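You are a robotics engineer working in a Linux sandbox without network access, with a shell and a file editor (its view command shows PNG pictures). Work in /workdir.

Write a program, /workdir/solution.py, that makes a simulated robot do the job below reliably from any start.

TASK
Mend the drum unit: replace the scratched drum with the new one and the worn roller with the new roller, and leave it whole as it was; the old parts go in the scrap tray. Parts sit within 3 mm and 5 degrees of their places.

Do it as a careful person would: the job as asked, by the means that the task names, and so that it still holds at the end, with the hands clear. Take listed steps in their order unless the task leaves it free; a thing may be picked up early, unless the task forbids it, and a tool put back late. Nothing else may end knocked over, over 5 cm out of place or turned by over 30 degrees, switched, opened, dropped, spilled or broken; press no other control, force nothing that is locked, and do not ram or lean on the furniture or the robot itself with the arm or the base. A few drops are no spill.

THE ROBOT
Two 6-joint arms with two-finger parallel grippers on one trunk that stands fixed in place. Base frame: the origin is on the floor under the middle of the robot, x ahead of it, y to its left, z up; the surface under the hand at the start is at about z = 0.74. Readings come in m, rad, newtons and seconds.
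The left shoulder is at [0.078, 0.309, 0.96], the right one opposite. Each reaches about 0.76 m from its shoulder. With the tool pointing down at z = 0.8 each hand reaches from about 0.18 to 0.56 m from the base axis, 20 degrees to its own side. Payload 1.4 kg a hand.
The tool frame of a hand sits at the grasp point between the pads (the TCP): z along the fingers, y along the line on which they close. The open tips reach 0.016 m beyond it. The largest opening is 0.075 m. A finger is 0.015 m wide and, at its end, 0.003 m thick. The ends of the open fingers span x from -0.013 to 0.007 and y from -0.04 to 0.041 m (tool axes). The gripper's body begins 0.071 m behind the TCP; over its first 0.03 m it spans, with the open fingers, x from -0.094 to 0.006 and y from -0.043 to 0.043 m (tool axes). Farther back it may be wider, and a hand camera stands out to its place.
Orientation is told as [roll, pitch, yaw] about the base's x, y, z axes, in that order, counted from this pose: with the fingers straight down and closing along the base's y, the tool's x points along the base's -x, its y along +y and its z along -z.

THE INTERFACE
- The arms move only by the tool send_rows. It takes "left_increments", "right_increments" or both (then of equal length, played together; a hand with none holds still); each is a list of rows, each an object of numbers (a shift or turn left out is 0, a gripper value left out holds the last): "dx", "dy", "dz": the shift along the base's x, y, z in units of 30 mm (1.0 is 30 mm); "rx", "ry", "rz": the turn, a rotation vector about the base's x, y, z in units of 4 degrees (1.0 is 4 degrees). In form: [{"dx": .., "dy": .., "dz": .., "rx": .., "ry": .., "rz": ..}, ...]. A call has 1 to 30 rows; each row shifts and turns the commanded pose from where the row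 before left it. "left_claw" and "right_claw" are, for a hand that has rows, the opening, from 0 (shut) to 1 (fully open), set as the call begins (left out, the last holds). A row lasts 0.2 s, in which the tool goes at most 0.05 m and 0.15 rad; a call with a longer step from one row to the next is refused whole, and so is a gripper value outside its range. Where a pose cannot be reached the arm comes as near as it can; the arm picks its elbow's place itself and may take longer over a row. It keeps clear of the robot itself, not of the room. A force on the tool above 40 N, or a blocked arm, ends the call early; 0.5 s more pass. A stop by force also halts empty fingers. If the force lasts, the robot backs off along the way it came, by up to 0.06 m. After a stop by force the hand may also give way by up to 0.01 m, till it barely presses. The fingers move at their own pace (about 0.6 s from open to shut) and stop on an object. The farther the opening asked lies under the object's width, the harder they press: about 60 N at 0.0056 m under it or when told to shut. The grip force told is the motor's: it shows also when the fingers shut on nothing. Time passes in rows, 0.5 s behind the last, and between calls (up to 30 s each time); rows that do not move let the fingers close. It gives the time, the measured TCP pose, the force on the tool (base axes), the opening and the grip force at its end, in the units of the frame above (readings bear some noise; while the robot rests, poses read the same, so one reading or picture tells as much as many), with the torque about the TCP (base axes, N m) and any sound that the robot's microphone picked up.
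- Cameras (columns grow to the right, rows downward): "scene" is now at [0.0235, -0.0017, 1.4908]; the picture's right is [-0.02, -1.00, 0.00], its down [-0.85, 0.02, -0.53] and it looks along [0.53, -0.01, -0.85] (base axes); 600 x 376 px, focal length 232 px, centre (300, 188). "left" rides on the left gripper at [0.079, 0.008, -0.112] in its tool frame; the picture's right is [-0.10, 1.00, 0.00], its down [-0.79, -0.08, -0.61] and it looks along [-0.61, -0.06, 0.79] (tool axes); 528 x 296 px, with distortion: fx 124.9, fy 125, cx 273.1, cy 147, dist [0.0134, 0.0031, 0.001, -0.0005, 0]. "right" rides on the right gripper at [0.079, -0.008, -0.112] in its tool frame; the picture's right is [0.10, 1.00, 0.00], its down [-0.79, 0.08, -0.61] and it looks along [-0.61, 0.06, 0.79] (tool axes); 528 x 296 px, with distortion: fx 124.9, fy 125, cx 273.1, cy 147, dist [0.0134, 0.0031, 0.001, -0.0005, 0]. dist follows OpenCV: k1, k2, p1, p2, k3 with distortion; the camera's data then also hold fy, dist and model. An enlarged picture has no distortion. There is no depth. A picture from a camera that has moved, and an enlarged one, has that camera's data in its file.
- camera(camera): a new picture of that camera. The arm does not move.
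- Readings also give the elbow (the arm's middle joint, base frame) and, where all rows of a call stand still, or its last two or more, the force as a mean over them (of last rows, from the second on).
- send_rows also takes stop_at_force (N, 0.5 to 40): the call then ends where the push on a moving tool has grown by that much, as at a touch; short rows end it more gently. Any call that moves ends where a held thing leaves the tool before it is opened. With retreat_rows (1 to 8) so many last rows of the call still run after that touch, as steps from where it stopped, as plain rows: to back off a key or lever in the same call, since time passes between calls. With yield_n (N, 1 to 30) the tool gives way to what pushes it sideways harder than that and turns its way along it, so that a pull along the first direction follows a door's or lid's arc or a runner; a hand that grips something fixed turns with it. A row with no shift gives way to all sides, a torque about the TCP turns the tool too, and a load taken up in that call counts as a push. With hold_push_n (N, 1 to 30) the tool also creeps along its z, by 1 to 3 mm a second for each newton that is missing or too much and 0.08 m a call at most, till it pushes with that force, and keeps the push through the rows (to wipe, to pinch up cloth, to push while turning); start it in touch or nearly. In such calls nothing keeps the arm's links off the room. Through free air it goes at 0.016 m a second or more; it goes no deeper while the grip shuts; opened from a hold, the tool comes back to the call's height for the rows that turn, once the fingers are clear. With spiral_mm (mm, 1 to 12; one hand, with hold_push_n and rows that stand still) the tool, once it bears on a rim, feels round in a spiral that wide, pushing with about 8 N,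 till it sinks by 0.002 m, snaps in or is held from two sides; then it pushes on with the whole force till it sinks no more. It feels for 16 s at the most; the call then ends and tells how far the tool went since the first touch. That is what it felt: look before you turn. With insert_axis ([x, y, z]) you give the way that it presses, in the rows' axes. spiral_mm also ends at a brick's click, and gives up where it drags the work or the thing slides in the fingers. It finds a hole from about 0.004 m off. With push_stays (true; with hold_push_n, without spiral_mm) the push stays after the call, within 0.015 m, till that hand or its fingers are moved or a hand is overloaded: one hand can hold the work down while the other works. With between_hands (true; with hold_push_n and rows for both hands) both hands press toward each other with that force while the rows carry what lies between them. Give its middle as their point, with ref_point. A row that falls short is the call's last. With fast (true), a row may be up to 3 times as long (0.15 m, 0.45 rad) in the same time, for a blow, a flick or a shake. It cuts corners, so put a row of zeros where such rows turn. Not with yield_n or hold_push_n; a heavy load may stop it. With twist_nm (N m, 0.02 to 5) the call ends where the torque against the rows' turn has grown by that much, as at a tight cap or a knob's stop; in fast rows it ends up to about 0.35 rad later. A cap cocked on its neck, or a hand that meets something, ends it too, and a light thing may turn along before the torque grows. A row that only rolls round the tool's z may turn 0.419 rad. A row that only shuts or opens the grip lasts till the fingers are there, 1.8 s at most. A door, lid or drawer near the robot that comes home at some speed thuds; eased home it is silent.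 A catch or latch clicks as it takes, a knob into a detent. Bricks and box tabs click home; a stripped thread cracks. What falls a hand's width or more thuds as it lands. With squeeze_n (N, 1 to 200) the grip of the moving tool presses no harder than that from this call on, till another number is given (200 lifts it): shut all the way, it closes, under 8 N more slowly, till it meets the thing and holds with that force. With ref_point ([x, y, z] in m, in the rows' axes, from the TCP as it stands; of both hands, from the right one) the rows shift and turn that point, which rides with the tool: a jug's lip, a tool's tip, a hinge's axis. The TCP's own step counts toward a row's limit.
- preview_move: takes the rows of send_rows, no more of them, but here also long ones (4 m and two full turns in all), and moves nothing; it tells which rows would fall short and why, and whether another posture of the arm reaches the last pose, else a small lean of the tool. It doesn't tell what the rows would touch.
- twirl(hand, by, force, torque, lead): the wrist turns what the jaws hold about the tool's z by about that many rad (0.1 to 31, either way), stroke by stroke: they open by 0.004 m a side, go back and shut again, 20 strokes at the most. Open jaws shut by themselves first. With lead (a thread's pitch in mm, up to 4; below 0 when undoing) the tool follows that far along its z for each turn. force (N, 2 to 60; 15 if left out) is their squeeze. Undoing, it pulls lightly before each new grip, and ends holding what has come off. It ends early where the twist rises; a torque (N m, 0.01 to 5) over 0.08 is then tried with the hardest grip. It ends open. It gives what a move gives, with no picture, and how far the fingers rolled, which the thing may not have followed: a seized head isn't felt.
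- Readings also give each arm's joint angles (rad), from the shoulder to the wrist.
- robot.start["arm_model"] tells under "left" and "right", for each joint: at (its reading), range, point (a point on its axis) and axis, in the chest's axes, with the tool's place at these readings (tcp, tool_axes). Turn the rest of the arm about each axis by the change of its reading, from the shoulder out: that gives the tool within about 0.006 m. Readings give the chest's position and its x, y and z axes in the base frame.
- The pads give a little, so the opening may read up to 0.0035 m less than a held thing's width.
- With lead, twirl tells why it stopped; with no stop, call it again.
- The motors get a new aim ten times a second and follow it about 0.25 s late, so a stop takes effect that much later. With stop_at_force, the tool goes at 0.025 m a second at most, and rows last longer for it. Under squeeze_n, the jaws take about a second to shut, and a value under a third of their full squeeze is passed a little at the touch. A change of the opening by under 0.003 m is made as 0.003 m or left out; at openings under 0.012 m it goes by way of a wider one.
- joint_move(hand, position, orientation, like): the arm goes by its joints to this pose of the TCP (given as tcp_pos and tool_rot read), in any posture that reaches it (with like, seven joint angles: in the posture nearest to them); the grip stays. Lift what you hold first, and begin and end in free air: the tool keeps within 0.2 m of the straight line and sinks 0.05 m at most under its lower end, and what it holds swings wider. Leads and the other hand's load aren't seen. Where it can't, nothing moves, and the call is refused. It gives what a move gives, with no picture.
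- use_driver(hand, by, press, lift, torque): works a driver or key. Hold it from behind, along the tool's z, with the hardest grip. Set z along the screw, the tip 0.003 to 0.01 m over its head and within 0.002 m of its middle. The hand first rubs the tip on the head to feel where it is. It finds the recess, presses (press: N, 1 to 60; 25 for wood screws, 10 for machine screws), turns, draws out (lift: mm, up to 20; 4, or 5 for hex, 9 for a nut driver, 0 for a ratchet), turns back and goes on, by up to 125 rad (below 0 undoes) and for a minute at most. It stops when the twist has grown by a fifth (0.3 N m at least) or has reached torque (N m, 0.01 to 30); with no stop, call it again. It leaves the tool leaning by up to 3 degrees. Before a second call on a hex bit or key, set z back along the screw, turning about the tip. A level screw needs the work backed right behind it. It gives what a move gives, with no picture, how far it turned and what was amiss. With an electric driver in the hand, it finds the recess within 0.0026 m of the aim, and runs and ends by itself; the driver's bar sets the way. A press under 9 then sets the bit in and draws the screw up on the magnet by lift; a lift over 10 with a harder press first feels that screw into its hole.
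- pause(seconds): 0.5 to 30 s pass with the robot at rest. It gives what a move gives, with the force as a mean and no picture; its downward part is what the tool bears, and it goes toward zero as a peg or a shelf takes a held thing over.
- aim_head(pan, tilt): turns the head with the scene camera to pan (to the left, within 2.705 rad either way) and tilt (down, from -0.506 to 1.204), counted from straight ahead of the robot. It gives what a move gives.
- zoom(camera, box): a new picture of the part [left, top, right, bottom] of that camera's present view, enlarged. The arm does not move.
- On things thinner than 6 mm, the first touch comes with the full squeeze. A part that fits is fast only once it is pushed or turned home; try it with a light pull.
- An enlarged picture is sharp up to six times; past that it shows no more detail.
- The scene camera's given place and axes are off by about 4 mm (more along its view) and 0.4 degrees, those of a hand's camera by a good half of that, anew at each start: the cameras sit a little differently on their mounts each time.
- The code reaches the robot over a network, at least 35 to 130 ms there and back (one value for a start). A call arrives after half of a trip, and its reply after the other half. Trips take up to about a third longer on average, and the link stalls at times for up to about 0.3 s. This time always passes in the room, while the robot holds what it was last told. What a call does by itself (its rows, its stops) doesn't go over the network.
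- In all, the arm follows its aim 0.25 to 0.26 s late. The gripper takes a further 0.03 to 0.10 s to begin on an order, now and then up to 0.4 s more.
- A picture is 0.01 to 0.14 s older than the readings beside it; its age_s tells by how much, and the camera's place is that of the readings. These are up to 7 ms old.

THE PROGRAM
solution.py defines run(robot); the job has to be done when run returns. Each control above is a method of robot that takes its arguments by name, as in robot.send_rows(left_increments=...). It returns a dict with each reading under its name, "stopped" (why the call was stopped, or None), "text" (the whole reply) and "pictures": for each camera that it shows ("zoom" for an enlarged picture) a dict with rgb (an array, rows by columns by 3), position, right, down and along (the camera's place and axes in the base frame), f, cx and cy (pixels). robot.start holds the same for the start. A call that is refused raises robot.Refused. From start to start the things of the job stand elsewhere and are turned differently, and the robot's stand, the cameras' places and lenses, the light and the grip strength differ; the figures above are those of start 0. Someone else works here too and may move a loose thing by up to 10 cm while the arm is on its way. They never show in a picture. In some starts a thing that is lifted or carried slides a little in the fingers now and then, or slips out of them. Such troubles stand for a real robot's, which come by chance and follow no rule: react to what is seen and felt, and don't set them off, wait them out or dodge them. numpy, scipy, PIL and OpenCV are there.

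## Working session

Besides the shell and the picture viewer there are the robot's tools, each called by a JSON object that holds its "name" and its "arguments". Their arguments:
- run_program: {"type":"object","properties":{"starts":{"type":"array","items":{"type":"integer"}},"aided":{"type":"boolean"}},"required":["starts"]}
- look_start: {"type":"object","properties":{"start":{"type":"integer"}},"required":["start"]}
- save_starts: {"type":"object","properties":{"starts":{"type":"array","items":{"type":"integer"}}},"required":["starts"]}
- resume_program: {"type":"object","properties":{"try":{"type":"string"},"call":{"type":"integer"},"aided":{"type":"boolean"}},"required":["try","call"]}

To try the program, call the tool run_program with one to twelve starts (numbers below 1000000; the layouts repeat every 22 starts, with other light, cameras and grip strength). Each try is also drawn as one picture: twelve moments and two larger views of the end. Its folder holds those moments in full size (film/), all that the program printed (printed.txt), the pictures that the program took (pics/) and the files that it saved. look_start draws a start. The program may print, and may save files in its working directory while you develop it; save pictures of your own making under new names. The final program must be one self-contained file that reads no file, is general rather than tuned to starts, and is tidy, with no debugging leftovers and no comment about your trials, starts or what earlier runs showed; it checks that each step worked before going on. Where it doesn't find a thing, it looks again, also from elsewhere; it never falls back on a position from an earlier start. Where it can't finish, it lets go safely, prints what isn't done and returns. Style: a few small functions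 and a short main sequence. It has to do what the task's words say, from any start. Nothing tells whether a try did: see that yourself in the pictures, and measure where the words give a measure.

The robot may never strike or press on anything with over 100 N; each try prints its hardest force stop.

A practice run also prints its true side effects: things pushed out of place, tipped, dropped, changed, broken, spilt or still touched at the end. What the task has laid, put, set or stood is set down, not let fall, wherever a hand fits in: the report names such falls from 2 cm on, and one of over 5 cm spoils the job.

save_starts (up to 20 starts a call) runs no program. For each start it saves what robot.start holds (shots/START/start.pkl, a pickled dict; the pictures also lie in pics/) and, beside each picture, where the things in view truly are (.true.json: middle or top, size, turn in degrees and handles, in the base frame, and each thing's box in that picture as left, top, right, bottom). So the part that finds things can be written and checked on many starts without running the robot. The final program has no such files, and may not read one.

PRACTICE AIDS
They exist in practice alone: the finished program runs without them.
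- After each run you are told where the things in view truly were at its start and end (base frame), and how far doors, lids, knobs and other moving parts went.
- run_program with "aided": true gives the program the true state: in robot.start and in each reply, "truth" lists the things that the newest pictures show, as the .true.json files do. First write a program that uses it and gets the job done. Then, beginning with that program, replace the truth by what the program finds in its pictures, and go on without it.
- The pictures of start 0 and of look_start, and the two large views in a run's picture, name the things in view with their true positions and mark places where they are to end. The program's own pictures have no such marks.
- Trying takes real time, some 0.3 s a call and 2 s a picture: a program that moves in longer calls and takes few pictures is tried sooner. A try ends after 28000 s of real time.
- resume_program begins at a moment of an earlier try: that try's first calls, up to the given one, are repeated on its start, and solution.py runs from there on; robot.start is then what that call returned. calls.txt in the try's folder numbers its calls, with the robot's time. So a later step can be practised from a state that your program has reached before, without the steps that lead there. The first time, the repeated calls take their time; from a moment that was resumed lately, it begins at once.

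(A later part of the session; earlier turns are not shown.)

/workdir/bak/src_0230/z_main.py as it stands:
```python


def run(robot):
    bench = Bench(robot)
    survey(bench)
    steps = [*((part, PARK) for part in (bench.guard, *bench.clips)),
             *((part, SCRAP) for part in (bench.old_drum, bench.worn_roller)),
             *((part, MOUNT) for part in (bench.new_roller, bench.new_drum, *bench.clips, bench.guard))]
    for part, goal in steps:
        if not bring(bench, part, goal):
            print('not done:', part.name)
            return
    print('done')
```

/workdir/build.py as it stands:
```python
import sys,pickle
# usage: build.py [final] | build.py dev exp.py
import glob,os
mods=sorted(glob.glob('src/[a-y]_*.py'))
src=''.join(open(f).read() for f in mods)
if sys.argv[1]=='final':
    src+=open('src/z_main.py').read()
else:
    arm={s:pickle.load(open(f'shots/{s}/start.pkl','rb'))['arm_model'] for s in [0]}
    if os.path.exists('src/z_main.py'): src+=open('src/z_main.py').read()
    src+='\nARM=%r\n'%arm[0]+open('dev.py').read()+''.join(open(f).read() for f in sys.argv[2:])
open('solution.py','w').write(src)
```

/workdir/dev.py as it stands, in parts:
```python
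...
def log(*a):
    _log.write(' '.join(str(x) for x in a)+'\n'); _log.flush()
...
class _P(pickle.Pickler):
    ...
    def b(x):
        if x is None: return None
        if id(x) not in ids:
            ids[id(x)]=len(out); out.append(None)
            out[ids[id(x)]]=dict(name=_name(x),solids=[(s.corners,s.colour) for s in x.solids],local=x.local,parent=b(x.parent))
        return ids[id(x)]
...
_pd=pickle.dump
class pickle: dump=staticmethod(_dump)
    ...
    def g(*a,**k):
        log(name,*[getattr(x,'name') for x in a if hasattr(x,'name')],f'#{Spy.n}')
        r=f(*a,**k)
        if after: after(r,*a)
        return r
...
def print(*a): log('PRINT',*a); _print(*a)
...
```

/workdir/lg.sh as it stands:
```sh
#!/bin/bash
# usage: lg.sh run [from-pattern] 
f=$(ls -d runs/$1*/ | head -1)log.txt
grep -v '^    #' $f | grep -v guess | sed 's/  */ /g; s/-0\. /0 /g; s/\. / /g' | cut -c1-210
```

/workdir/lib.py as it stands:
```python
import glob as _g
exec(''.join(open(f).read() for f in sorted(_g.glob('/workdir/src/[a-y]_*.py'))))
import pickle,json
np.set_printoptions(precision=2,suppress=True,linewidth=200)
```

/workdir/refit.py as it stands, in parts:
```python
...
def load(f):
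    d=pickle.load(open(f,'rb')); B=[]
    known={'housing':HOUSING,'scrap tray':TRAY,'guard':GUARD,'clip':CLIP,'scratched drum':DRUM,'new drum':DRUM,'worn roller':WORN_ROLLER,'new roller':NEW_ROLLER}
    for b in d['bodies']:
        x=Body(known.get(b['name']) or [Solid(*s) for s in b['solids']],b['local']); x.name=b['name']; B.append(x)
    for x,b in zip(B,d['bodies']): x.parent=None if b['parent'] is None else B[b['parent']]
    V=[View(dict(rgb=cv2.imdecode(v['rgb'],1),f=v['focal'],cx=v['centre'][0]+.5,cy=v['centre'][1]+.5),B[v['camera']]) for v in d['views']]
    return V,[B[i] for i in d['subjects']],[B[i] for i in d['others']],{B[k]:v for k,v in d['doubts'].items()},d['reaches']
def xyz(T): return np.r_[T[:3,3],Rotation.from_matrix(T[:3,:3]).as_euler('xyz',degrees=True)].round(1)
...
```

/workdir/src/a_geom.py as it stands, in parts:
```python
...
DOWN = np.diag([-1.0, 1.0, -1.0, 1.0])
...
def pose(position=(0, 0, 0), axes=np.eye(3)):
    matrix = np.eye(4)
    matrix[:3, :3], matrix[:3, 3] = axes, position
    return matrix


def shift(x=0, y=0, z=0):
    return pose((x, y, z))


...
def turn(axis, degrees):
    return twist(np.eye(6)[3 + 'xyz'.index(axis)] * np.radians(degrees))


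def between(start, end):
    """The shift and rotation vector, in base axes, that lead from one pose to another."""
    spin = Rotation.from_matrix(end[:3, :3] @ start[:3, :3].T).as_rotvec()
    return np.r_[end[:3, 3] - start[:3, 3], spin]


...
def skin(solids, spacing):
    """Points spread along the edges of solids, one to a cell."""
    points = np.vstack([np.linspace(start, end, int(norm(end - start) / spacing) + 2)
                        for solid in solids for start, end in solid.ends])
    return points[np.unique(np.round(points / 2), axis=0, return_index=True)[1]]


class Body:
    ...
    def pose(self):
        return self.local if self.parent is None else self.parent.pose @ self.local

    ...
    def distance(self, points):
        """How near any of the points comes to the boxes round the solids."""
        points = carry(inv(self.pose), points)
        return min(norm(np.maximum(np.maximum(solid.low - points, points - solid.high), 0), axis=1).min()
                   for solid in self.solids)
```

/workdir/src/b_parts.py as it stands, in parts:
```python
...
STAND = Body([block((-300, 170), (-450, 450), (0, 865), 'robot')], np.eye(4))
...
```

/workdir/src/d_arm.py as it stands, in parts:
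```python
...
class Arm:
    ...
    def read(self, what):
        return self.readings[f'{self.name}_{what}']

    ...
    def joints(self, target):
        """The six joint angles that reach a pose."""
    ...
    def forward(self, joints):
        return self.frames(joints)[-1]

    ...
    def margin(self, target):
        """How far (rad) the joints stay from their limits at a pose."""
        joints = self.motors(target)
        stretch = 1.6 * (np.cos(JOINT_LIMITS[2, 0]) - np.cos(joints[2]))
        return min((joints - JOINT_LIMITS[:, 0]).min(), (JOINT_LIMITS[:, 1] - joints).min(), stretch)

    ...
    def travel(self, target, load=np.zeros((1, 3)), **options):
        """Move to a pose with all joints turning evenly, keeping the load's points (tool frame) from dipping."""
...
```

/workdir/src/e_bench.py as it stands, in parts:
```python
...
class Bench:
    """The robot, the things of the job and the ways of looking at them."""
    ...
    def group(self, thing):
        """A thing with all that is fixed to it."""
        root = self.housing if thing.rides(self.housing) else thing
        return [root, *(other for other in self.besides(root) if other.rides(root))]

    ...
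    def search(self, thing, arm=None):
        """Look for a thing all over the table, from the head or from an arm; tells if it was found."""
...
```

```bash
cd /workdir && cat > snap3.py <<'E'
from refit import *
import glob,re
for f in sorted(glob.glob('runs/02[169]*/log.txt')+glob.glob('runs/03[4-9]*/log.txt')):
    L=open(f).read().split('\n')
    for i,l in enumerate(L):
        m=re.match(r'sink (\w+) clip',l)
        if m:
            try:
                k=next(re.match(r'  (f\d+) #\d+ v2',x) for x in L[i:] if re.match(r'  (f\d+) #\d+ v2',x)).group(1)
                V,S,O,D,R=load(f[:-7]+k+'.pkl'); j=next(j for j in range(i+1,len(L)) if re.match('release|line_up|bring|PRINT',L[j]))
            except Exception as e: continue
            if not L[j].startswith('release'): continue
            hand=[b for b in D if b.name=='hand'][0]
            rows=[re.search(r' p \[(.*?)\] \[(.*?)\] F \[(.*?)\] g ([\d.]+)',x) for x in L[i:j]]; rows=[[np.array(g.split(),float) for g in r.groups()] for r in rows if r]
            n=max(range(len(rows)),key=lambda n:rows[n][2][2]); n0=next(n for n in range(len(rows)) if rows[n][2][2]>4)
            Hr=S[0].pose[:3,:3].T
            print(f[5:16],m.group(1)[0],'u%5.0f'%(inv(S[0].pose)@S[-1].pose)[0,3],'snap' if any('snap' in x for x in L[i:j]) else 'NO  ','pop' if any('pop' in x for x in L[i:j]) else '   ','g',rows[0][3],'grip',xyz(inv(S[-1].pose)@hand.pose@DOWN).round(0),'move',(Hr@(rows[n][0]-rows[n0][0])).round(1),'F',(Hr@rows[n][2]).round(0))
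E
python3 -c "
import numpy as np; np.set_printoptions(precision=1,suppress=True,linewidth=200)
exec(open('snap3.py').read())"
```

```text
021_start1/ l u -129 snap pop g [23.] grip [ -0.   0.  11.   0. -10.  -0.] move [-2.5 -4.3 -6.6] F [-0. -2. 25.]
021_start1/ l u  129 snap     g [22.9] grip [ -4.   1.  13.  -1. -20.  -1.] move [-2.6 -0.6 -4. ] F [ 2.  1. 17.]
021_start2/ l u -128 NO       g [22.9] grip [ -0.   0.  11.   0. -10.   0.] move [-2.7 -2.2 -3.9] F [-0. -1. 28.]
021_start2/ r u  127 snap pop g [22.9] grip [  1.   1.  11.   0. -10. 180.] move [ 1.1 -4.4 -3.1] F [-0.  1. 21.]
021_start4/ l u -127 NO       g [23.] grip [ -1.   1.  12.  -1. -10.  -0.] move [-3.7 -0.7 -4.3] F [ 1. -2. 28.]
021_start4/ l u -128 NO       g [22.9] grip [-1.  1. 11. -0. -9.  0.] move [-2.9 -1.1 -3.4] F [-0. -0. 27.]
021_start4/ l u -128 snap     g [23.] grip [-1.  1. 13. -0. -9.  0.] move [-1.7 -0.5 -3.8] F [ 1.  0. 24.]
021_start4/ r u  127 snap     g [13.] grip [  0.  -6.  13.  -0. -31.  91.] move [ 0.4 -6.2 -7.3] F [ 0.  0. 21.]
026_start3/ l u -127 snap     g [22.9] grip [ -7.   1.  16.  -1. -20.   0.] move [ 0.4 -1.9 -3.6] F [-0. -1. 20.]
026_start3/ r u  127 snap     g [23.] grip [   3.    1.   14.    1.  -20. -179.] move [ 0.1 -1.6 -3.2] F [ 1. -1. 23.]
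026_start5/ l u -129 snap     g [22.9] grip [ -4.   1.  14.  -1. -15.  -0.] move [-1.1 -1.7 -4. ] F [-1. -1. 24.]
026_start5/ r u  129 snap     g [22.9] grip [  0.  -0.  13.   1. -14.   0.] move [-1.2 -2.6 -4.5] F [ 2. -1. 20.]
026_start6/ l u -126 snap     g [23.2] grip [ -0.  -1.  12.  -1.  -9. 180.] move [-1.4 -1.5 -3.8] F [-2. -1. 22.]
026_start6/ r u  127 NO       g [22.8] grip [ -1.   0.  12.   0. -10. 180.] move [ 4.5 -2.7 -5.9] F [-2.  1. 28.]
026_start7/ l u -128 snap     g [22.9] grip [ -1.   1.  14.  -1. -10.  -0.] move [-1.6  0.1 -3.2] F [ 1.  0. 22.]
026_start7/ r u  127 snap     g [23.] grip [ -0.   0.  13.  -0.  -9. 180.] move [-0.4 -4.  -4.2] F [ 0.  2. 22.]
029_start11 l u -128 snap     g [22.8] grip [  1.  -1.  14.  -1. -10. 180.] move [ 1.4 -3.1 -5.5] F [ 1. -0. 23.]
029_start11 l u  128 snap     g [23.1] grip [  -3.   -1.   11.   -1.   -9. -179.] move [-0.5 -2.7 -3.7] F [-1.  2. 21.]
029_start12 l u -129 snap     g [23.] grip [ 1.  0. 12. -0. -9. -0.] move [-2.9  1.3 -4.1] F [ 2. -2. 22.]
029_start12 r u  128 snap     g [23.] grip [ -8.  -0.  12.  -0. -39.   3.] move [-5.2 -3.7 -8.2] F [ 1.  1. 19.]
029_start8/ l u -128 snap     g [22.9] grip [ -1.   1.  12.  -1. -10.  -0.] move [-3.1 -0.4 -5.3] F [-1. -1. 25.]
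029_start8/ r u  128 NO       g [22.9] grip [ -4.   1.  11.   1.   6. 179.] move [ -3.9  -4.2 -10.2] F [-1.  1. 28.]
029_start8/ r u  126 snap     g [22.9] grip [ -9.  -1.  13.   1. -30.   1.] move [-0.6 -3.  -5.6] F [ 1. -0. 22.]
034_start9/ l u -127 snap     g [23.] grip [ -6.   1.  13.  -2. -16.  -1.] move [-2.3 -0.6 -3.4] F [ 0. -1. 23.]
034_start9/ r u  126 snap     g [23.] grip [   3.    1.   14.    2.  -12. -179.] move [-0.9 -3.  -4.2] F [ 1. -2. 23.]
035_start16 l u -127 snap     g [23.1] grip [ -1.   0.  14.  -1. -10.  -0.] move [-1.2 -3.4 -4.8] F [ 0.  0. 23.]
035_start16 r u  129 snap     g [13.] grip [  0.  -6.  15.   1. -26.  90.] move [ 0.9 -6.2 -8.1] F [-0.  1. 24.]
036_start10 l u -128 snap     g [23.2] grip [ -1.   1.  15.  -2. -16.  -0.] move [-2.3  1.2 -3. ] F [ 0. -0. 21.]
036_start10 r u  128 snap     g [12.9] grip [  0.  -6.  14.   1. -31.  91.] move [-4.9 -4.9 -9.4] F [-1. -3. 24.]
036_start11 l u -129 snap     g [23.1] grip [   2.   -1.   14.   -1.  -11. -180.] move [ 0.8 -1.5 -3.3] F [-2.  1. 21.]
036_start11 l u  129 snap     g [22.8] grip [  2.  -1.  12.  -2. -11. 178.] move [-0.5 -7.9 -8.3] F [-1.  1. 26.]
036_start13 l u -128 snap     g [23.] grip [-0.  1. 13. -0. -5. -0.] move [ 0.6 -1.2 -3.4] F [ 1.  1. 21.]
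036_start13 r u  127 NO       g [23.] grip [   2.    1.   12.    1.  -11. -180.] move [ 4.8 -2.2 -6.4] F [-2. -0. 28.]
036_start13 r u  128 snap     g [13.] grip [  0.   0.  14.   1. -10.  90.] move [ 3.2 -0.4 -4.1] F [ 0. -1. 24.]
036_start17 l u -129 snap     g [22.9] grip [  0.  -0.  13.  -0.  -9. 180.] move [ 0.7 -3.4 -5.4] F [-1. -0. 22.]
036_start17 r u  128 snap     g [22.9] grip [  -2.    0.   13.   -1.  -10. -178.] move [ 0.8 -0.3 -2.4] F [ 1.  0. 19.]
036_start18 l u -128 snap     g [23.] grip [ -2.   1.  14.  -1. -11.  -0.] move [-1.9 -1.5 -3.2] F [ 2.  1. 21.]
036_start18 l u  129 NO       g [22.8] grip [ -9.   1.  14.  -2. -38.  -0.] move [-10.5  -3.6 -22.9] F [-4. -1. 36.]
036_start18 r u  130 snap     g [23.] grip [-0. -1. 11.  2. -9.  2.] move [-0.6 -4.4 -4.9] F [-0. -0. 21.]
036_start19 l u -129 snap     g [23.] grip [ -0.  -1.  13.  -0.  -4. 180.] move [-0.9 -3.5 -5.6] F [ 1.  1. 23.]
036_start19 r u  128 snap     g [23.] grip [   1.    1.   14.    2.  -10. -178.] move [ 5.7 -0.  -6.8] F [-3. -1. 28.]
036_start20 l u -127 snap     g [22.9] grip [ 0.  1. 13. -1. -5. -0.] move [-1.8 -2.8 -4.6] F [ 1. -2. 25.]
036_start20 r u  127 snap pop g [22.9] grip [   1.    1.   13.    2.  -10. -180.] move [-1.2 -2.7 -4.7] F [-1. -2. 23.]
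036_start20 r u  126 snap     g [12.9] grip [  0.  -1.  15.  -0. -10.  90.] move [ 0.7 -2.5 -6.1] F [ 0.  1. 23.]
```

```bash
cd /workdir && ./lg.sh 036_start18 | grep -E '^(bring|take|set_down|line_up|stopovers|PRINT| s0| grip)' | cut -c1-150
```

```text
 s001 housing [391 6 123.] ev 353 m 0.91 [399.9 11.8 740 0 0 -54.5] h 0 err [2.1 8 0 0.5] 3s
 s002 scrap tray [ 581 -211 0.] ev 139 m 0.90 [ 558.1 -202.7 740 0 0 0.1] h 0 err None 2s
 s003 new drum [507 239 0.] ev 119 m 0.91 [492.8 235.3 767.1 0 0 -1.2] h 15 err [ 0.8 8.3 3.1 -0.2] 2s
 s004 new roller [386 -29 126.] ev 45 m 0.37 [379.6 -10.2 746 0 0 125.5] h 0 err [-110.4 -192.2 -12 36.5] 2s
 s005 new roller [499 195 0.] ev 116 m 0.91 [492.5 190.6 760.1 0 0 -1.3] h 14 err [ 2.5 8.6 2.1 -0.3] 2s
bring guard #26
take right guard #53
 grip [ 0 -0.7 12.5 0 -10 90 ] 60
set_down right guard #71
 s006 guard [ 324 -113 -85.] ev 239 m 0.97 [ 329.1 -113.3 773.7 0 0 -84.8] h 0 err [ 4.2 9.2 -0.6 0.2] 2s
bring clip #91
take right clip #113
 grip [ 0 -6.4 14 0 -30 90 ] 14.2
set_down right clip #131
 s007 clip [519 80 -55.] ev 32 m 0.86 [518.9 80.1 757.6 0 0 -54.8] h 0 err [ 3.9 10.1 0.5 1.2] 6s
bring clip #149
take left clip #167
 grip [ -0.9 0 13.5 0 -10 0 ] 24.2
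set_down left clip #186
 s008 clip [480 131 -72.] ev 30 m 0.83 [479.2 130.6 757.6 0 0 -72.2] h 0 err [ 3.2 9.6 0.5 -0.2] 8s
bring scratched drum #205
take right scratched drum #210
 grip [-37.9 0 8 0 -10 0 ] 24
set_down right scratched drum scrap tray #224
bring worn roller #246
take right worn roller #251
 grip [-38.6 0 12 0 -10 0 ] 12
set_down right worn roller scrap tray #265
bring new roller #285
take left new roller #289
 grip [-38.6 0 12 0 -10 0 ] 12
line_up left new roller #315
bring new drum #343
take left new drum #347
 grip [-37.9 0 8 0 -10 0 ] 24
line_up left new drum #368
bring clip #386
 s009 clip [480 131 -72.] ev 30 m 0.83 [479.2 130.6 757.6 0 0 -72.2] h 0 err [ 3.2 9.6 0.5 -0.2] 12s
take left clip #391
 grip [ -0.9 0 13.5 0 -10 0 ] 24.2
line_up left clip #410
bring clip #438
 s010 clip [519 80 -55.] ev 32 m 0.87 [518.9 80.2 757.6 0 0 -54.6] h 0 err [ 3.9 10.2 0.5 1.4] 12s
take left clip #443
 grip [ -7.8 0 13.8 0 -35 0 ] 24.2
line_up left clip #458
take right clip #580
 grip [ -0.9 0 13.5 0 -10 0 ] 24.2
line_up right clip #603
bring guard #653
 s011 guard [ 324 -113 -85.] ev 240 m 0.97 [ 329.1 -113.3 773.7 0 0 -84.8] h 0 err [ 4.2 9.2 -0.6 0.2] 3s
take right guard #658
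PRINT guard: the guard is not where it was
 s012 guard [ 324 -113 -85.] ev 26 m 0.45 askew [ 304.8 -139 772.5 -65.3 -3.7 -86.3] h 0 err [23 10.4 20.3 -1.3] 193s
 s013 guard [ 263 -139 93.] ev 211 m 0.97 [ 283 -140.3 773.7 0 0 -85 ] h 0 err [ 4.1 8.3 -0.6 0 ] 212s
 s014 guard [ 278 -140 -85.] ev 106 m 0.65 askew [ 281.5 -140 776.5 3.5 0 -84.9] h 0 err [3.4 8.6 1.2 0.1] 183s
 s015 guard [ 266 -139 96.] ev 92 m 0.72 askew [ 281.8 -140.4 777.4 2.2 1 -84.6] h 0 err [3.4 8.4 2.5 0.4] 165s
 s016 guard [ 497 -175 0.] ev 50 m 0.84 askew [ 462.9 -159.2 777 179.2 -13 -179.8] h 19 err [202.9 -25.4 28.8 -4.8] 128s
 s017 guard [253 -72 123.] ev -28 m 0.14 askew [240.5 -70.3 803.1 119.6 14.2 -66.8] h 0 err [-5.3 89 35 18.2] 182s
 s018 guard [ 269 -216 69.] ev -25 m 0.06 askew [ 293.6 -192.8 755.4 -167.4 -9.9 81 ] h 0 err [ 17.7 -43.6 10.6 -14 ] 163s
take left guard #686
 grip [ 0 -1.5 11.5 0 0 -90 ] 60
line_up left guard #703
bring scratched drum #732
bring worn roller #736
bring clip #740
bring clip #743
PRINT The drum unit is mended.
```

View /workdir/runs/036_start18/film.png

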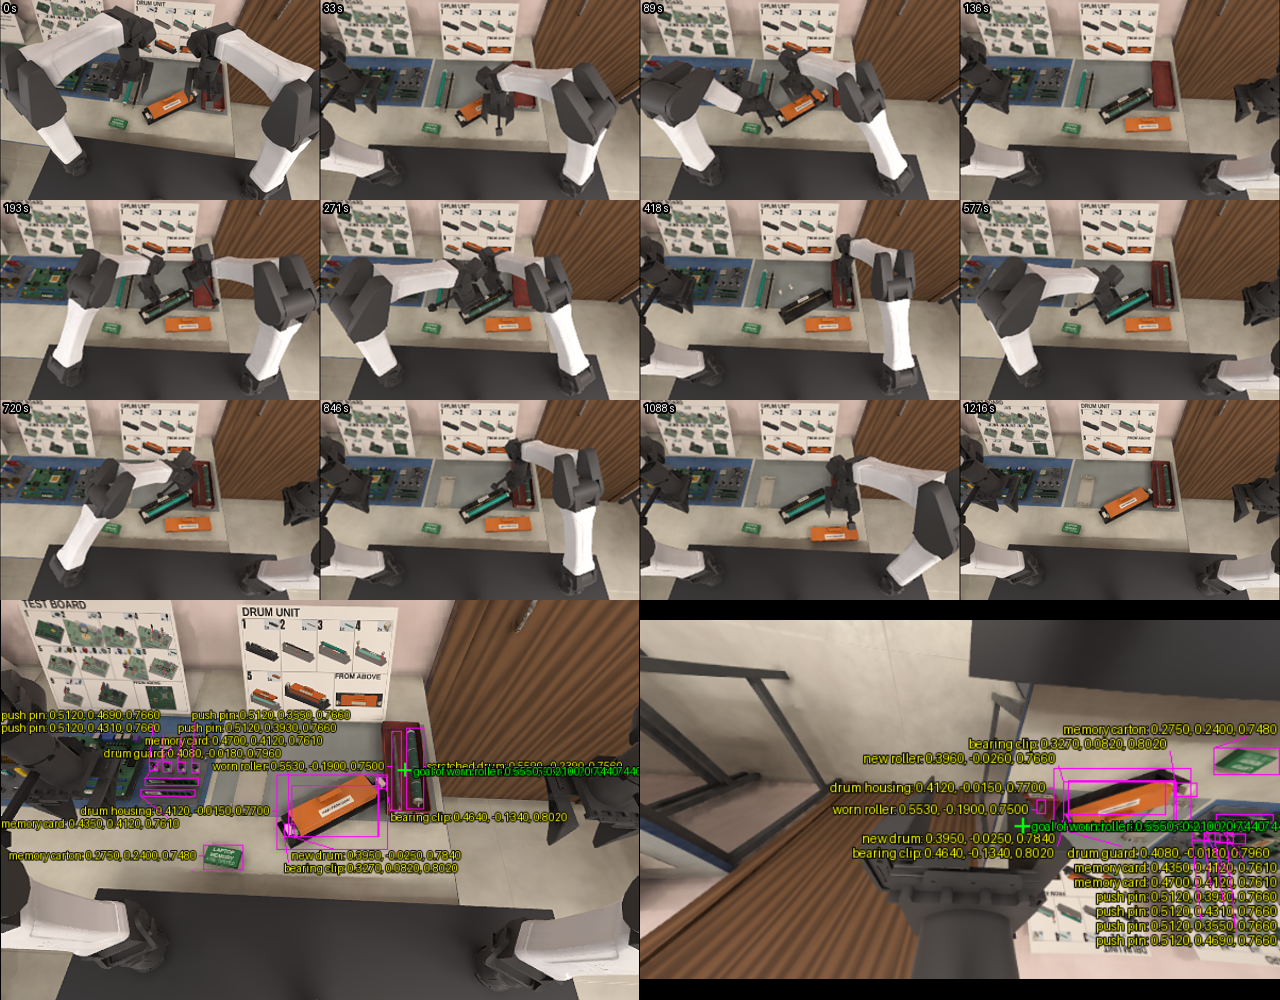

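```bash
cd /workdir && cat > hmove.py <<'E'
import re,sys,glob,numpy as np
for r in sys.argv[1:]:
  for f in sorted(glob.glob(f'runs/{r}*/log.txt')):
    last=None; ctx=''
    for l in open(f):
        if re.match(r'[a-zP]',l): ctx=l.strip()
        m=re.match(r'  (f\d+ #\d+) v\d H(\d+).*\| at \[(.*?)\]',l)
        if m and int(m.group(2))>60:
            p=np.array(m.group(3).split(),float)
            if last is not None and (np.abs(p-last)[[0,1,3]]>[2.5,2.5,1.5]).any(): print(f[5:16],m.group(1),(p-last).round(1)[[0,1,3]],ctx)
            last=p
E
python3 hmove.py 034 035 036
```

```text
036_start11 f041 #89 [ 6.9 23.5  4.8] release left #84
036_start11 f318 #344 [-0.2 -4.4 -0.9] take left new roller #328
036_start17 f026 #63 [14.2 14.1  1.3] PRINT guard: the finger found no hold on the housing
036_start18 f032 #88 [ 14.7 -19.7  -2. ] release right #81
036_start19 f716 #611 [ 2.   2.6 -0.1] release left #606
036_start21 f1716 #510 [-19.3  -9.   -5. ] PRINT new roller: the grip missed the new roller
```

```bash
cd /workdir && f(){ awk -v a="$2" '$0 ~ a {p=1} p' runs/$1/log.txt | sed 's/  */ /g' | cut -c1-200 | head -$3; }; f 036_start11 '^take' 52 | tail -38; echo; f 036_start18 '^take' 52 | tail -36
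```

```text
 grip [ -0. -5.8 13. 0. -30. 90. ] 60
 #69 r t 102.5 p [370.4 77.4 793. ] [ 45. 3.8 -53.4] F [-2.5 -5.1 2.2] g 0.0 45 
 #70 r t 103.5 p [377.2 84.9 796.6] [ 46.8 4.4 -53.3] F [-1.4 -3.7 1.9] g 0.0 46 
 #71 r t 105.1 p [379. 90.4 859.4] [ 48.4 5.5 -52.7] F [-0.6 0.2 -3.5] g 0.0 45 
 #72 r t 111.6 p [ 324.7 -358.1 941.8] [ -0.8 -5.6 -10.6] F [ 0.2 -0.2 -2. ] g 0.0 46 
 #73 r t 113.4 p [ 256.4 -404.4 982.1] [ 1.3 2.7 -1.8] F [ 3. -0.1 0.8] g 0.0 45 
set_down left guard #73
 #74 l t 114.3 p [401.2 131. 881.1] [ 3.3 -29.7 -54.7] F [ 0.4 0.5 -3. ] g 59.2 56 
 #75 l t 118.5 p [570.4 80.7 879.6] [ 2.8 -30.4 -54.4] F [-6.9 1.9 -0.9] g 59.2 56 
 #76 l t 119.5 p [569.6 80.7 832.9] [ 2.5 -30. -54.2] F [ 0.6 -0.3 2.1] g 59.2 56 
 f039 #77 v1 G97 | G[0.1 0 -0.1 0.2 -0.2 0.2] | at [568.8 76.8 819.5 -141.1] G-true[-3.3 -3.9 1.1 -0.1]
 #78 l t 121.0 p [571.5 80.5 793.3] [ 2.9 -29.6 -54.8] F [ 6.8 -2.5 -1.8] g 59.2 56 
 #79 l t 122.2 p [571.2 80.7 791.5] [ 2.8 -29.6 -54.8] F [-1.2 1. 0.4] g 59.2 56 
 #80 l t 123.3 p [571.7 80.6 789.3] [ 2.9 -29.7 -54.8] F [ 3.7 -1.1 0.4] g 59.2 56 
 #81 l t 124.5 p [572. 80.4 788.4] [ 3. -29.8 -54.9] F [0.3 0. 1.8] g 59.2 56 
 #82 l t 125.6 p [572.8 80.8 788.1] [ 3.1 -29.9 -54.9] F [-2.8 0. 2.5] g 59.2 56 
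 #83 l t 126.8 p [572.5 80.3 787.7] [ 3.1 -29.9 -55. ] F [ 1.5 -0.7 5. ] g 59.2 56 
 #84 l t 127.5 p [572.6 80.4 787.9] [ 3.1 -29.9 -55. ] F [ 1.4 -0.6 4.5] g 59.2 56 
release left #84
 #85 l t 128.3 p [573.7 79.9 788. ] [ 3.1 -30.4 -55. ] F [ 1.6 -1.3 3.2] g 70.0 0 
 #86 l t 129.9 p [571.4 80.5 817.4] [ 2.8 -30. -54.9] F [-2.4 1.8 0.1] g 70.0 0 
 #87 l t 131.3 p [571.4 80.7 863.2] [ 2.9 -30. -55. ] F [ 0.8 -0.7 -1.6] g 70.0 0 
 #88 l t 135.0 p [251.6 421.9 982.8] [ 1.4 0.1 -2.7] F [ 0.5 -0.1 0.8] g 70.0 0 
 f040 #89 v1 H16 c15 c2 od1 wr0 | H[1.8 -0.5 0 0 0 -0.3] | at [391.6 133.9 740 -141.6] H-true[-12.3 -28.3 0 -4.6]
 f041 #89 v1 H94 c82 c82 od88 wr0 | H[-0.5 0 0 0 0 0.8] | at [400.2 158.1 740 -136.5] H-true[-3.7 -4 0 0.5]
 f042 #90 v1 H96 c84 c82 od91 wr0 | H[0 -0.1 0 0 0 0] | at [400.1 158.2 740 -136.5] H-true[-3.7 -4 0 0.5]
 f043 #91 v1 G96 | G[2.3 0.2 0 0 0 -0.5] | at [570.2 74.9 773.7 -141.8] G-true[-3.7 -3.5 -0.7 0.2]
 s008 guard [ 567. 78. -142.] ev 180 m 0.96 [ 571.3 75. 773.7 0. -0. -141.8] h 0 err [-2.6 -3.5 -0.6 0.2] 3s
bring clip #92
 f052 #93 v1 H94 c80 c82 od91 wr0 | H[0 0 0 0 0 0] | at [400.1 158.2 740 -136.5] H-true[-3.7 -4 0 0.5]
 f053 #94 v1 H96 c84 c82 od91 wr0 | H[0 0 0 0 0 0] | at [400.1 158.2 740 -136.5] H-true[-3.7 -4 0 0.5]
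 f054 #95 v1 c88 | c[0 0.1 0 0.1 0 0] | at [294.2 83.8 807.1 -136.5] c-true[-3.8 -4.2 0 0.5]
 misfit [0. 0.1 0. ] [ 0. 0.1 0. 0.1 -0. 0. ]
hold_down left #96
 #97 l t 148.3 p [412.3 214.5 881.2] [ 3. 8.1 68.9] F [-1.9 0.4 -0.2] g 0.0 45 
 #98 l t 150.2 p [433.6 159. 846.9] [ 7.6 7.9 86.3] F [-2.6 1.7 -0.3] g 0.0 45 
 #99 l t 151.0 p [434. 156.6 845.2] [ 7.6 7.9 86.1] F [-2.1 1. 0.1] g 0.0 45 
 f055 #101 v1 H93 c0 c84 od78 wr0 | H[-0.1 0 0 0 0 0] | at [400.2 158.2 740 -136.5] H-true[-3.6 -4 0 0.5]

 grip [ -0. -0.7 12.5 0. -10. 90. ] 60
 #69 l t 105.2 p [362.6 91.6 796.7] [-45.1 1. 35.6] F [-4.9 6.9 2.4] g 0.0 40 
 #70 l t 107.2 p [351.4 111.3 842.8] [-36.9 -0.3 37.7] F [ -3.6 4.3 -19.2] g 0.0 40 
 #71 l t 112.8 p [ 271.8 385.7 1019.3] [-11.7 -1.6 0.8] F [-1. -1.2 -2.7] g 0.0 40 
set_down right guard #71
 #72 r t 113.7 p [403.2 26.8 879.7] [ 1.6 -14. 38.9] F [-2.9 -2.9 -2.5] g 59.3 50 
 #73 r t 117.3 p [ 320.6 -118.4 883.8] [ 2. -13.2 9.6] F [ 4. 2.5 -0.3] g 59.3 51 
 #74 r t 118.3 p [ 322.6 -116.9 837.8] [ 2.3 -13.4 8.6] F [-1.3 -1.1 1.5] g 59.3 50 
 f030 #75 v1 G97 | G[-0.1 0 0.4 0.7 2.2 0.2] | at [327.1 -119.2 821.1 -84.6] G-true[1.4 8.8 -2.5 0.4]
 #76 r t 120.1 p [ 321.4 -114. 794.7] [ 0.4 -12.5 9.3] F [ 0.1 -0.3 0.6] g 59.3 51 
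 #77 r t 121.2 p [ 321.4 -114. 791.7] [ 0.5 -12.5 9. ] F [-0.4 0.2 0.2] g 59.3 51 
 #78 r t 122.4 p [ 321.4 -113.9 790.5] [ 0.5 -12.5 9. ] F [ 0.7 -0.7 -0.2] g 59.3 50 
 #79 r t 123.6 p [ 321.7 -113.9 788.4] [ 0.5 -12.5 9. ] F [ 1. -0.9 2.3] g 59.3 51 
 #80 r t 124.7 p [ 321.8 -114.9 787.2] [ 0.2 -12.3 9. ] F [-3. -2.3 6.6] g 59.3 51 
 #81 r t 125.5 p [ 322. -114.9 787.7] [ 0.2 -12.4 9. ] F [-1.3 -1.3 1.5] g 59.3 51 
release right #81
 #82 r t 126.4 p [ 322. -114.7 788.5] [ 0.1 -12.3 9. ] F [-1.9 -1.6 0.7] g 70.3 0 
 #83 r t 128.0 p [ 322.6 -114.6 820.6] [ 0.1 -12.3 9. ] F [-0.4 0.6 -2.2] g 70.3 0 
 #84 l t 128.8 p [ 272. 385.8 1019.6] [-11.7 -1.7 0.9] F [0.5 0.3 0. ] g 0.0 40 
 #85 l t 130.3 p [247.4 411.9 979.8] [ 0.4 -2.3 1.6] F [1.4 0.9 2.3] g 0.0 40 
 #86 r t 131.7 p [ 323.4 -113.9 864.2] [ 0.1 -12.3 9.1] F [ 0. 0.7 -1.9] g 70.3 0 
 #87 r t 136.0 p [ 249. -436.2 984.1] [-1.5 -4.4 3.4] F [ 0.2 0.7 -0.5] g 70.3 0 
 f031 #88 v1 H11 c7 c33 od20 wr0 | H[-1.2 1.3 0 0 0 -2] | at [400.5 15.8 740 -56.3] H-true[-11.3 30.9 0 -0.3]
 f032 #88 v1 H65 c83 c87 od79 wr0 | H[-0.7 0.4 0 0 0 0] | at [414.9 -5.7 740 -56.3] H-true[3.1 9.5 0 -0.3]
 f033 #88 v1 H65 c83 c87 od79 wr0 | H[-0.7 0.4 0 0 0 0] | at [414.9 -5.7 740 -56.3] H-true[3.1 9.5 0 -0.3]
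 f034 #89 v1 H65 c85 c87 od77 wr4 | H[0 0 0 0 0 0] | at [414.8 -5.7 740 -56.3] H-true[3 9.5 0 -0.3]
 f035 #89 v1 H65 c85 c87 od77 wr4 | H[0 0 0 0 0 0] | at [414.8 -5.7 740 -56.3] H-true[3 9.5 0 -0.3]
 f036 #89 v1 H65 c85 c87 od77 wr4 | H[0 0 0 0 0 0] | at [414.8 -5.7 740 -56.3] H-true[3 9.5 0 -0.3]
 f037 #90 v1 G97 | G[-4.7 2.2 0 0 0 -0.3] | at [328.3 -113 773.7 -84.8] G-true[3.5 9.5 -0.7 0.2]
 s006 guard [ 324. -113. -85.] ev 239 m 0.97 [ 329.1 -113.3 773.7 0. -0. -84.8] h 0 err [ 4.2 9.2 -0.6 0.2] 2s
bring clip #91
 f046 #92 v1 H65 c85 c87 od77 wr4 | H[0 0 0 0 0 0] | at [414.8 -5.7 740 -56.3] H-true[3 9.5 0 -0.3]
 f047 #92 v1 H65 c85 c87 od78 wr4 | H[0 0 0 0 0 0] | at [414.8 -5.7 740 -56.3] H-true[3 9.5 0 -0.3]
 f048 #92 v1 H65 c85 c87 od77 wr4 | H[0 0 0 0 0 0] | at [414.8 -5.7 740 -56.3] H-true[3 9.5 0 -0.3]
 f049 #93 v1 H65 c85 c87 od78 wr4 | H[0 0 0 0 0 0] | at [414.8 -5.7 740 -56.3] H-true[3 9.5 0 -0.3]
 f050 #93 v1 H65 c85 c87 od77 wr4 | H[0 0 0 0 0 0] | at [414.8 -5.7 740 -56.3] H-true[3 9.5 0 -0.3]
```

```bash
cd /workdir && f(){ awk -v a="$2" '$0 ~ a {p=1} p' runs/$1/log.txt | grep -v ' v1 ' | sed 's/  */ /g' | cut -c1-180 | awk '/^set_down/{exit} {print}' | grep -E "^ #[0-9]+ $3|^ f|take"; }; f 036_start11 '^hold_down' r; echo; f 036_start18 '^hold_down' l
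```

```text
 #33 r t 48.7 p [365.8 -58.7 853.1] [ 27.6 -11.4 -44.1] F [0.2 0.2 2.9] g 0.0 45 
 #34 r t 50.6 p [318.6 31.6 844.6] [ 36.6 0.2 -51. ] F [ 1.1 -1.6 2. ] g 0.0 45 
 #35 r t 51.4 p [319.1 29.9 844.5] [ 35.9 0.2 -51.5] F [ 1.4 2.3 -0.2] g 0.0 46 
 f027 #37 v2 H73 G48 c56 c8 od42 wr0 | hand[5.1 1.1 -9.5 0.5 -0.4 -0.5] H[0 0 0 0 0 0] | at [393.3 135.1 740 -141.3] H-true[-3.6 -4.1 0 -0.3]
 #38 r t 56.0 p [324.7 28.9 815.2] [ 36.4 0.3 -51.7] F [-0.5 -1.1 2.6] g 0.0 45 
 f029 #41 v3 H84 G97 c87 c70 od41 wr0 | hand[-0.8 -4.7 -1.9 -3.3 0.3 -0.7] H[0 0 0 0 0 0] | at [393.2 135 740 -141.3] H-true[-3.6 -4.2 0 -0.3]
 #42 r t 59.3 p [328.9 32.8 818. ] [ 33.3 0.9 -52.2] F [-1.8 -1. 1.5] g 0.0 46 
 f033 #45 v3 H92 G97 c90 c95 od38 wr0 | hand[0.2 0.1 0 0 0 0] H[0 0 0 0 0 0] | at [393.2 135.1 740 -141.3] H-true[-3.6 -4.1 0 -0.3]
 #46 r t 64.6 p [327.9 32.1 786.4] [ 33.1 0.9 -52.3] F [-0.5 0.3 1.2] g 0.0 45 
 #47 r t 65.6 p [328.2 31.5 782.7] [ 32.7 0.5 -52.3] F [-0.2 0.5 1.2] g 0.0 46 
 #48 r t 66.7 p [328.3 31.9 781.4] [ 32.9 0.6 -52.3] F [-2.8 -2.1 4.5] g 0.0 45 
 #49 r t 70.1 p [326.7 28.7 778.1] [ 32.4 0.4 -52.7] F [ 1.6 1.2 10. ] g 0.0 45 
 #50 r t 72.6 p [324.7 25.1 774.8] [ 32.3 0.3 -52.9] F [ 0.9 0.9 16.6] g 0.0 45 
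 #51 r t 75.2 p [322.7 22.5 769.7] [ 32.2 0.3 -53.6] F [ 2.7 3.7 18.7] g 0.0 45 
 #52 r t 76.2 p [322.6 22.1 769.3] [ 32.1 0.2 -53.7] F [ 1.5 3.1 20.7] g 0.0 44 ["right hand out of reach, approached as far as the arm can: row 2 (row 2: the arm would meet the ro
 #53 r t 76.9 p [322.6 22.1 769.3] [ 32.1 0.2 -53.7] F [ 1.7 2.5 20.6] g 0.0 45 ["right hand out of reach, approached as far as the arm can: row 1 (row 1: the arm would meet the ro
 #54 r t 77.7 p [322.6 22.1 769.3] [ 32.1 0.2 -53.7] F [ 1.6 2.6 20.3] g 0.0 45 ["right hand out of reach, approached as far as the arm can: row 1 (row 1: the arm would meet the ro
 #55 r t 78.4 p [322.6 22.1 769.3] [ 32.1 0.2 -53.7] F [ 2. 1.9 20.5] g 0.0 45 ["right hand out of reach, approached as far as the arm can: row 1 (row 1: the arm would meet the rob
take left guard #55
 f035 #59 v2 H51 G31 c3 c53 od12 wr0 | hand[3.2 0.3 1.9 0.4 -0.9 -1.2] H[0 0 0 0 0 0] | at [393.3 134.7 740 -141.3] H-true[-3.5 -3.5 0 -0.3]
 f036 #59 v2 H92 G95 c88 c81 od58 wr0 | hand[-1.4 6.7 2 2.2 0.3 -0.8] H[0 0 0 0 0 0] | at [393.3 134.7 740 -141.3] H-true[-3.5 -3.5 0 -0.3]
 f038 #63 v3 H89 G78 c86 c88 od41 wr0 | hand[0.2 1.5 -0.6 0 -0.2 -0.3] H[0 0 0 0 0 0] | at [393.3 134.6 740 -141.3] H-true[-3.6 -3.6 0 -0.3]
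 #69 r t 102.5 p [370.4 77.4 793. ] [ 45. 3.8 -53.4] F [-2.5 -5.1 2.2] g 0.0 45 
 #70 r t 103.5 p [377.2 84.9 796.6] [ 46.8 4.4 -53.3] F [-1.4 -3.7 1.9] g 0.0 46 
 #71 r t 105.1 p [379. 90.4 859.4] [ 48.4 5.5 -52.7] F [-0.6 0.2 -3.5] g 0.0 45 
 #72 r t 111.6 p [ 324.7 -358.1 941.8] [ -0.8 -5.6 -10.6] F [ 0.2 -0.2 -2. ] g 0.0 46 
 #73 r t 113.4 p [ 256.4 -404.4 982.1] [ 1.3 2.7 -1.8] F [ 3. -0.1 0.8] g 0.0 45 

 #31 l t 50.1 p [344.7 128.3 846.7] [-36.1 -0.3 35.8] F [ 3.7 0.9 -0.7] g 0.0 40 
 #32 l t 50.9 p [347.2 125.3 843.5] [-35.9 0. 35.3] F [-3.1 0.7 1. ] g 0.0 40 
 f021 #34 v2 H56 G49 c38 c43 od53 wr3 | hand[-3.2 -1.4 -3.8 -2.2 1.8 -1.6] H[0 0 0 0 0 0] | at [400.8 13.1 740 -54.5] H-true[3 9.2 0 0.5]
 f022 #34 v2 H93 G65 c55 c67 od67 wr3 | hand[-3.7 -1.8 8.3 -1.8 0.6 0.8] H[0 0 0 0 0 0] | at [400.8 13.1 740 -54.5] H-true[3 9.2 0 0.5]
 #35 l t 56.0 p [342.8 110.2 831.8] [-38.1 0.1 36.3] F [1.5 0.9 1.2] g 0.0 40 
 f024 #38 v3 H95 G92 c83 c90 od69 wr3 | hand[-0.5 -0.4 2 -0.8 0.2 0.1] H[0 0 0 0 0 0] | at [400.8 13.1 740 -54.5] H-true[3 9.2 0 0.5]
 #39 l t 60.2 p [341.9 111.9 798.7] [-38.3 0.2 36.9] F [ 0.2 -0.8 2. ] g 0.0 40 
 #40 l t 61.1 p [339.7 112.3 798.4] [-38.6 0.1 36.9] F [ 1.7 -0.7 -1.5] g 0.0 40 
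 #41 l t 62.1 p [340.6 111.7 800.5] [-38.5 0. 36.6] F [-0.1 -0.2 -1.5] g 0.0 40 
 #42 l t 63.1 p [340.6 111.8 797.8] [-38.4 0.1 36.5] F [-1.5 -0.8 2.1] g 0.0 40 
 #43 l t 64.2 p [341.4 111.4 796. ] [-38.5 0.1 36.5] F [-0.7 0. 1.5] g 0.0 40 
 #44 l t 65.4 p [341.5 109.6 795.5] [-39. 0.3 36.2] F [-1.5 1.1 5.3] g 0.0 40 
 #45 l t 68.1 p [339.3 111.1 793.1] [-38.6 0.3 36.4] F [ 3.4 -1. 9.3] g 0.0 40 
 #46 l t 70.3 p [336.5 113.6 789.9] [-37.9 0.4 37.1] F [ 1.5 -1.5 19.2] g 0.0 40 
 #47 l t 72.5 p [334.5 114.9 788.2] [-37.8 0.6 37.6] F [ 2.9 -2.8 20.8] g 0.0 40 
 #48 l t 74.4 p [332.6 116.5 785.5] [-37.6 0.9 38.4] F [ 1.1 -6.6 22.8] g 0.0 40 
 #49 l t 75.8 p [331.7 117. 785.4] [-37.8 0.8 39.1] F [ 3.9 -3.1 23.9] g 0.0 40 ["left hand out of reach, approached as far as the arm can: row 4 (row 4: the arm would meet the rob
 #50 l t 76.5 p [331.6 117. 785.4] [-37.8 0.8 39.1] F [ 3.5 -4.4 24.4] g 0.0 40 ["left hand out of reach, approached as far as the arm can: row 1 (row 1: the arm would meet the rob
 #51 l t 77.3 p [331.6 117.1 785.4] [-37.8 0.8 39.1] F [ 2.8 -3.5 24.2] g 0.0 40 ["left hand out of reach, approached as far as the arm can: row 1 (row 1: the arm would meet the ro
 #52 l t 78.2 p [331.5 117.1 785.4] [-37.7 0.8 39.1] F [ 2.2 -3. 24.9] g 0.0 40 ["left hand out of reach, approached as far as the arm can: row 2 (row 2: the arm would meet the rob
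 #53 l t 79.0 p [331.5 117.1 785.4] [-37.7 0.8 39.1] F [ 2.8 -3.7 25. ] g 0.0 40 ["left hand out of reach, approached as far as the arm can: row 1 (row 1: the arm would meet the ro
take right guard #53
 f026 #57 v2 H59 G42 c51 c11 od48 wr3 | hand[3.1 -4.1 2.8 -1.2 -0.8 0.4] H[0 0 0 0 0 0] | at [400.4 13.9 740 -54.3] H-true[3.6 9 0 0.7]
 f027 #57 v2 H92 G94 c91 c84 od85 wr3 | hand[-6.6 2.8 3.4 1 4.2 -0.4] H[0 0 0 0 0 0] | at [400.4 13.9 740 -54.3] H-true[3.6 9 0 0.7]
 f029 #62 v3 H88 G92 c88 c87 od83 wr3 | hand[0.3 -0.1 0.6 0.1 -0.1 -0.1] H[0 0 0 0 0 0] | at [400.2 14 740 -54.3] H-true[3.4 9.2 0 0.7]
 #69 l t 105.2 p [362.6 91.6 796.7] [-45.1 1. 35.6] F [-4.9 6.9 2.4] g 0.0 40 
 #70 l t 107.2 p [351.4 111.3 842.8] [-36.9 -0.3 37.7] F [ -3.6 4.3 -19.2] g 0.0 40 
 #71 l t 112.8 p [ 271.8 385.7 1019.3] [-11.7 -1.6 0.8] F [-1. -1.2 -2.7] g 0.0 40 
```

```bash
cd /workdir && cat > exp_p.py <<'E'
def rows(steps): return [dict(zip(('dx','dy','dz','rx','ry','rz'),[*s[:3]/30,*np.degrees(s[3:])/4])) for s in steps]
def _run(robot):
    bench=Bench(robot); L,R=bench.arms; rng=np.random.default_rng(1); out=[]
    for a in bench.arms: a.travel(a.home,gap=0 if a is L else 36)
    def rnd(arm,p):
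        for _ in range(200):
            T=pose(p)@turn('z',rng.uniform(0,360))@turn('y',rng.uniform(0,38))@turn('z',rng.uniform(0,360))@DOWN
            if arm.margin(T)>0.15: return T
    def lead(arm,T,n): 
        return [arm.forward(j) for j in np.linspace(arm.joints(arm.aim),arm.joints(T),n+1)][1:]
    def steps(arm,path): return rows([between(*p) for p in zip([arm.aim,*path],path)])
    k=0
    while k<520:
        body=k%4==3
        if body:
            p=np.array([430,rng.uniform(-250,200),rng.uniform(775,860)]); B=rnd(R,p)
            if B is None: continue
            PR=lead(R,B,4)+[shift(-10*i)@B for i in range(1,27)]; PL=[L.aim]*30
        else:
            p=np.array([rng.uniform(310,520),rng.uniform(-80,200),rng.uniform(780,860)]); A=rnd(L,p)
            ang=rng.uniform(-2.7,-0.4); d=np.array([np.cos(ang),np.sin(ang),0]); B=rnd(R,p+d*270+(0,0,rng.uniform(-20,70)))
            if A is None or B is None or STAND.distance(L.skin(A))<50: continue
            PL=lead(L,A,4)+[A]*26; PR=lead(R,B,4)+[pose(-d*10*i)@B for i in range(1,27)]
        k+=1
        try: r=robot.preview_move(left_increments=steps(L,PL),right_increments=steps(R,PR))
        except robot.Refused as e: log('refused',e); continue
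        out.append((body,PL,PR,r['text']))
        if k<8: log(r['text'])
    _pd((out,L.base,R.base),open('prev.pkl','wb'))
E
python3 build.py dev exp_p.py
```

```text
(no output)
```

{"name": "run_program", "arguments": {"starts": [0], "aided": true}}

```text
start 0: the program ran to its end; ended at 40 s after 522 calls; force stops 0; side effects: none; picture: runs/037_start0/film.png
truly, at the start (base frame, m): drum housing middle [0.441, -0.073, 0.77], turned -88.0 degrees; new roller middle [0.486, 0.13, 0.758], turned 15.0 degrees; new drum middle [0.474, 0.173, 0.764], turned 15.0 degrees; drum guard middle [0.436, -0.073, 0.796], turned -88.0 degrees; bearing clip middle [0.418, 0.055, 0.802], turned -88.0 degrees; bearing clip middle [0.425, -0.201, 0.802], turned -88.0 degrees; scratched drum middle [0.422, -0.073, 0.784], turned -88.0 degrees; scrap top [0.555, -0.313, 0.744], turned -90.0 degrees; memory card middle [0.435, 0.312, 0.761], turned -90.0 degrees; memory card middle [0.47, 0.312, 0.761], turned -90.0 degrees; push pin middle [0.512, 0.369, 0.766], turned 90.0 degrees; push pin middle [0.512, 0.331, 0.766], turned 90.0 degrees; push pin middle [0.512, 0.293, 0.766], turned 90.0 degrees; main board middle [0.52, 0.54, 0.759], turned -90.0 degrees; scrap tray middle [0.555, -0.313, 0.756], turned -90.0 degrees; push pin middle [0.512, 0.255, 0.766], turned 90.0 degrees
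truly, at the end (base frame, m): drum housing middle [0.441, -0.073, 0.77], turned -88.0 degrees; new roller middle [0.486, 0.13, 0.758], turned 15.0 degrees; new drum middle [0.474, 0.173, 0.764], turned 15.0 degrees; drum guard middle [0.436, -0.073, 0.796], turned -88.0 degrees; bearing clip middle [0.418, 0.055, 0.802], turned -88.0 degrees; bearing clip middle [0.425, -0.201, 0.802], turned -88.0 degrees; scratched drum middle [0.422, -0.073, 0.784], turned -88.0 degrees; scrap top [0.555, -0.313, 0.744], turned -90.0 degrees; memory card middle [0.435, 0.312, 0.761], turned -90.0 degrees; memory card middle [0.47, 0.312, 0.761], turned -90.0 degrees; push pin middle [0.512, 0.369, 0.766], turned 90.0 degrees; push pin middle [0.512, 0.331, 0.766], turned 90.0 degrees; push pin middle [0.512, 0.293, 0.766], turned 90.0 degrees; memory carton middle [0.275, 0.14, 0.748], turned -98.0 degrees; push pin middle [0.512, 0.255, 0.766], turned 90.0 degrees; main board middle [0.52, 0.54, 0.759], turned -90.0 degrees
```

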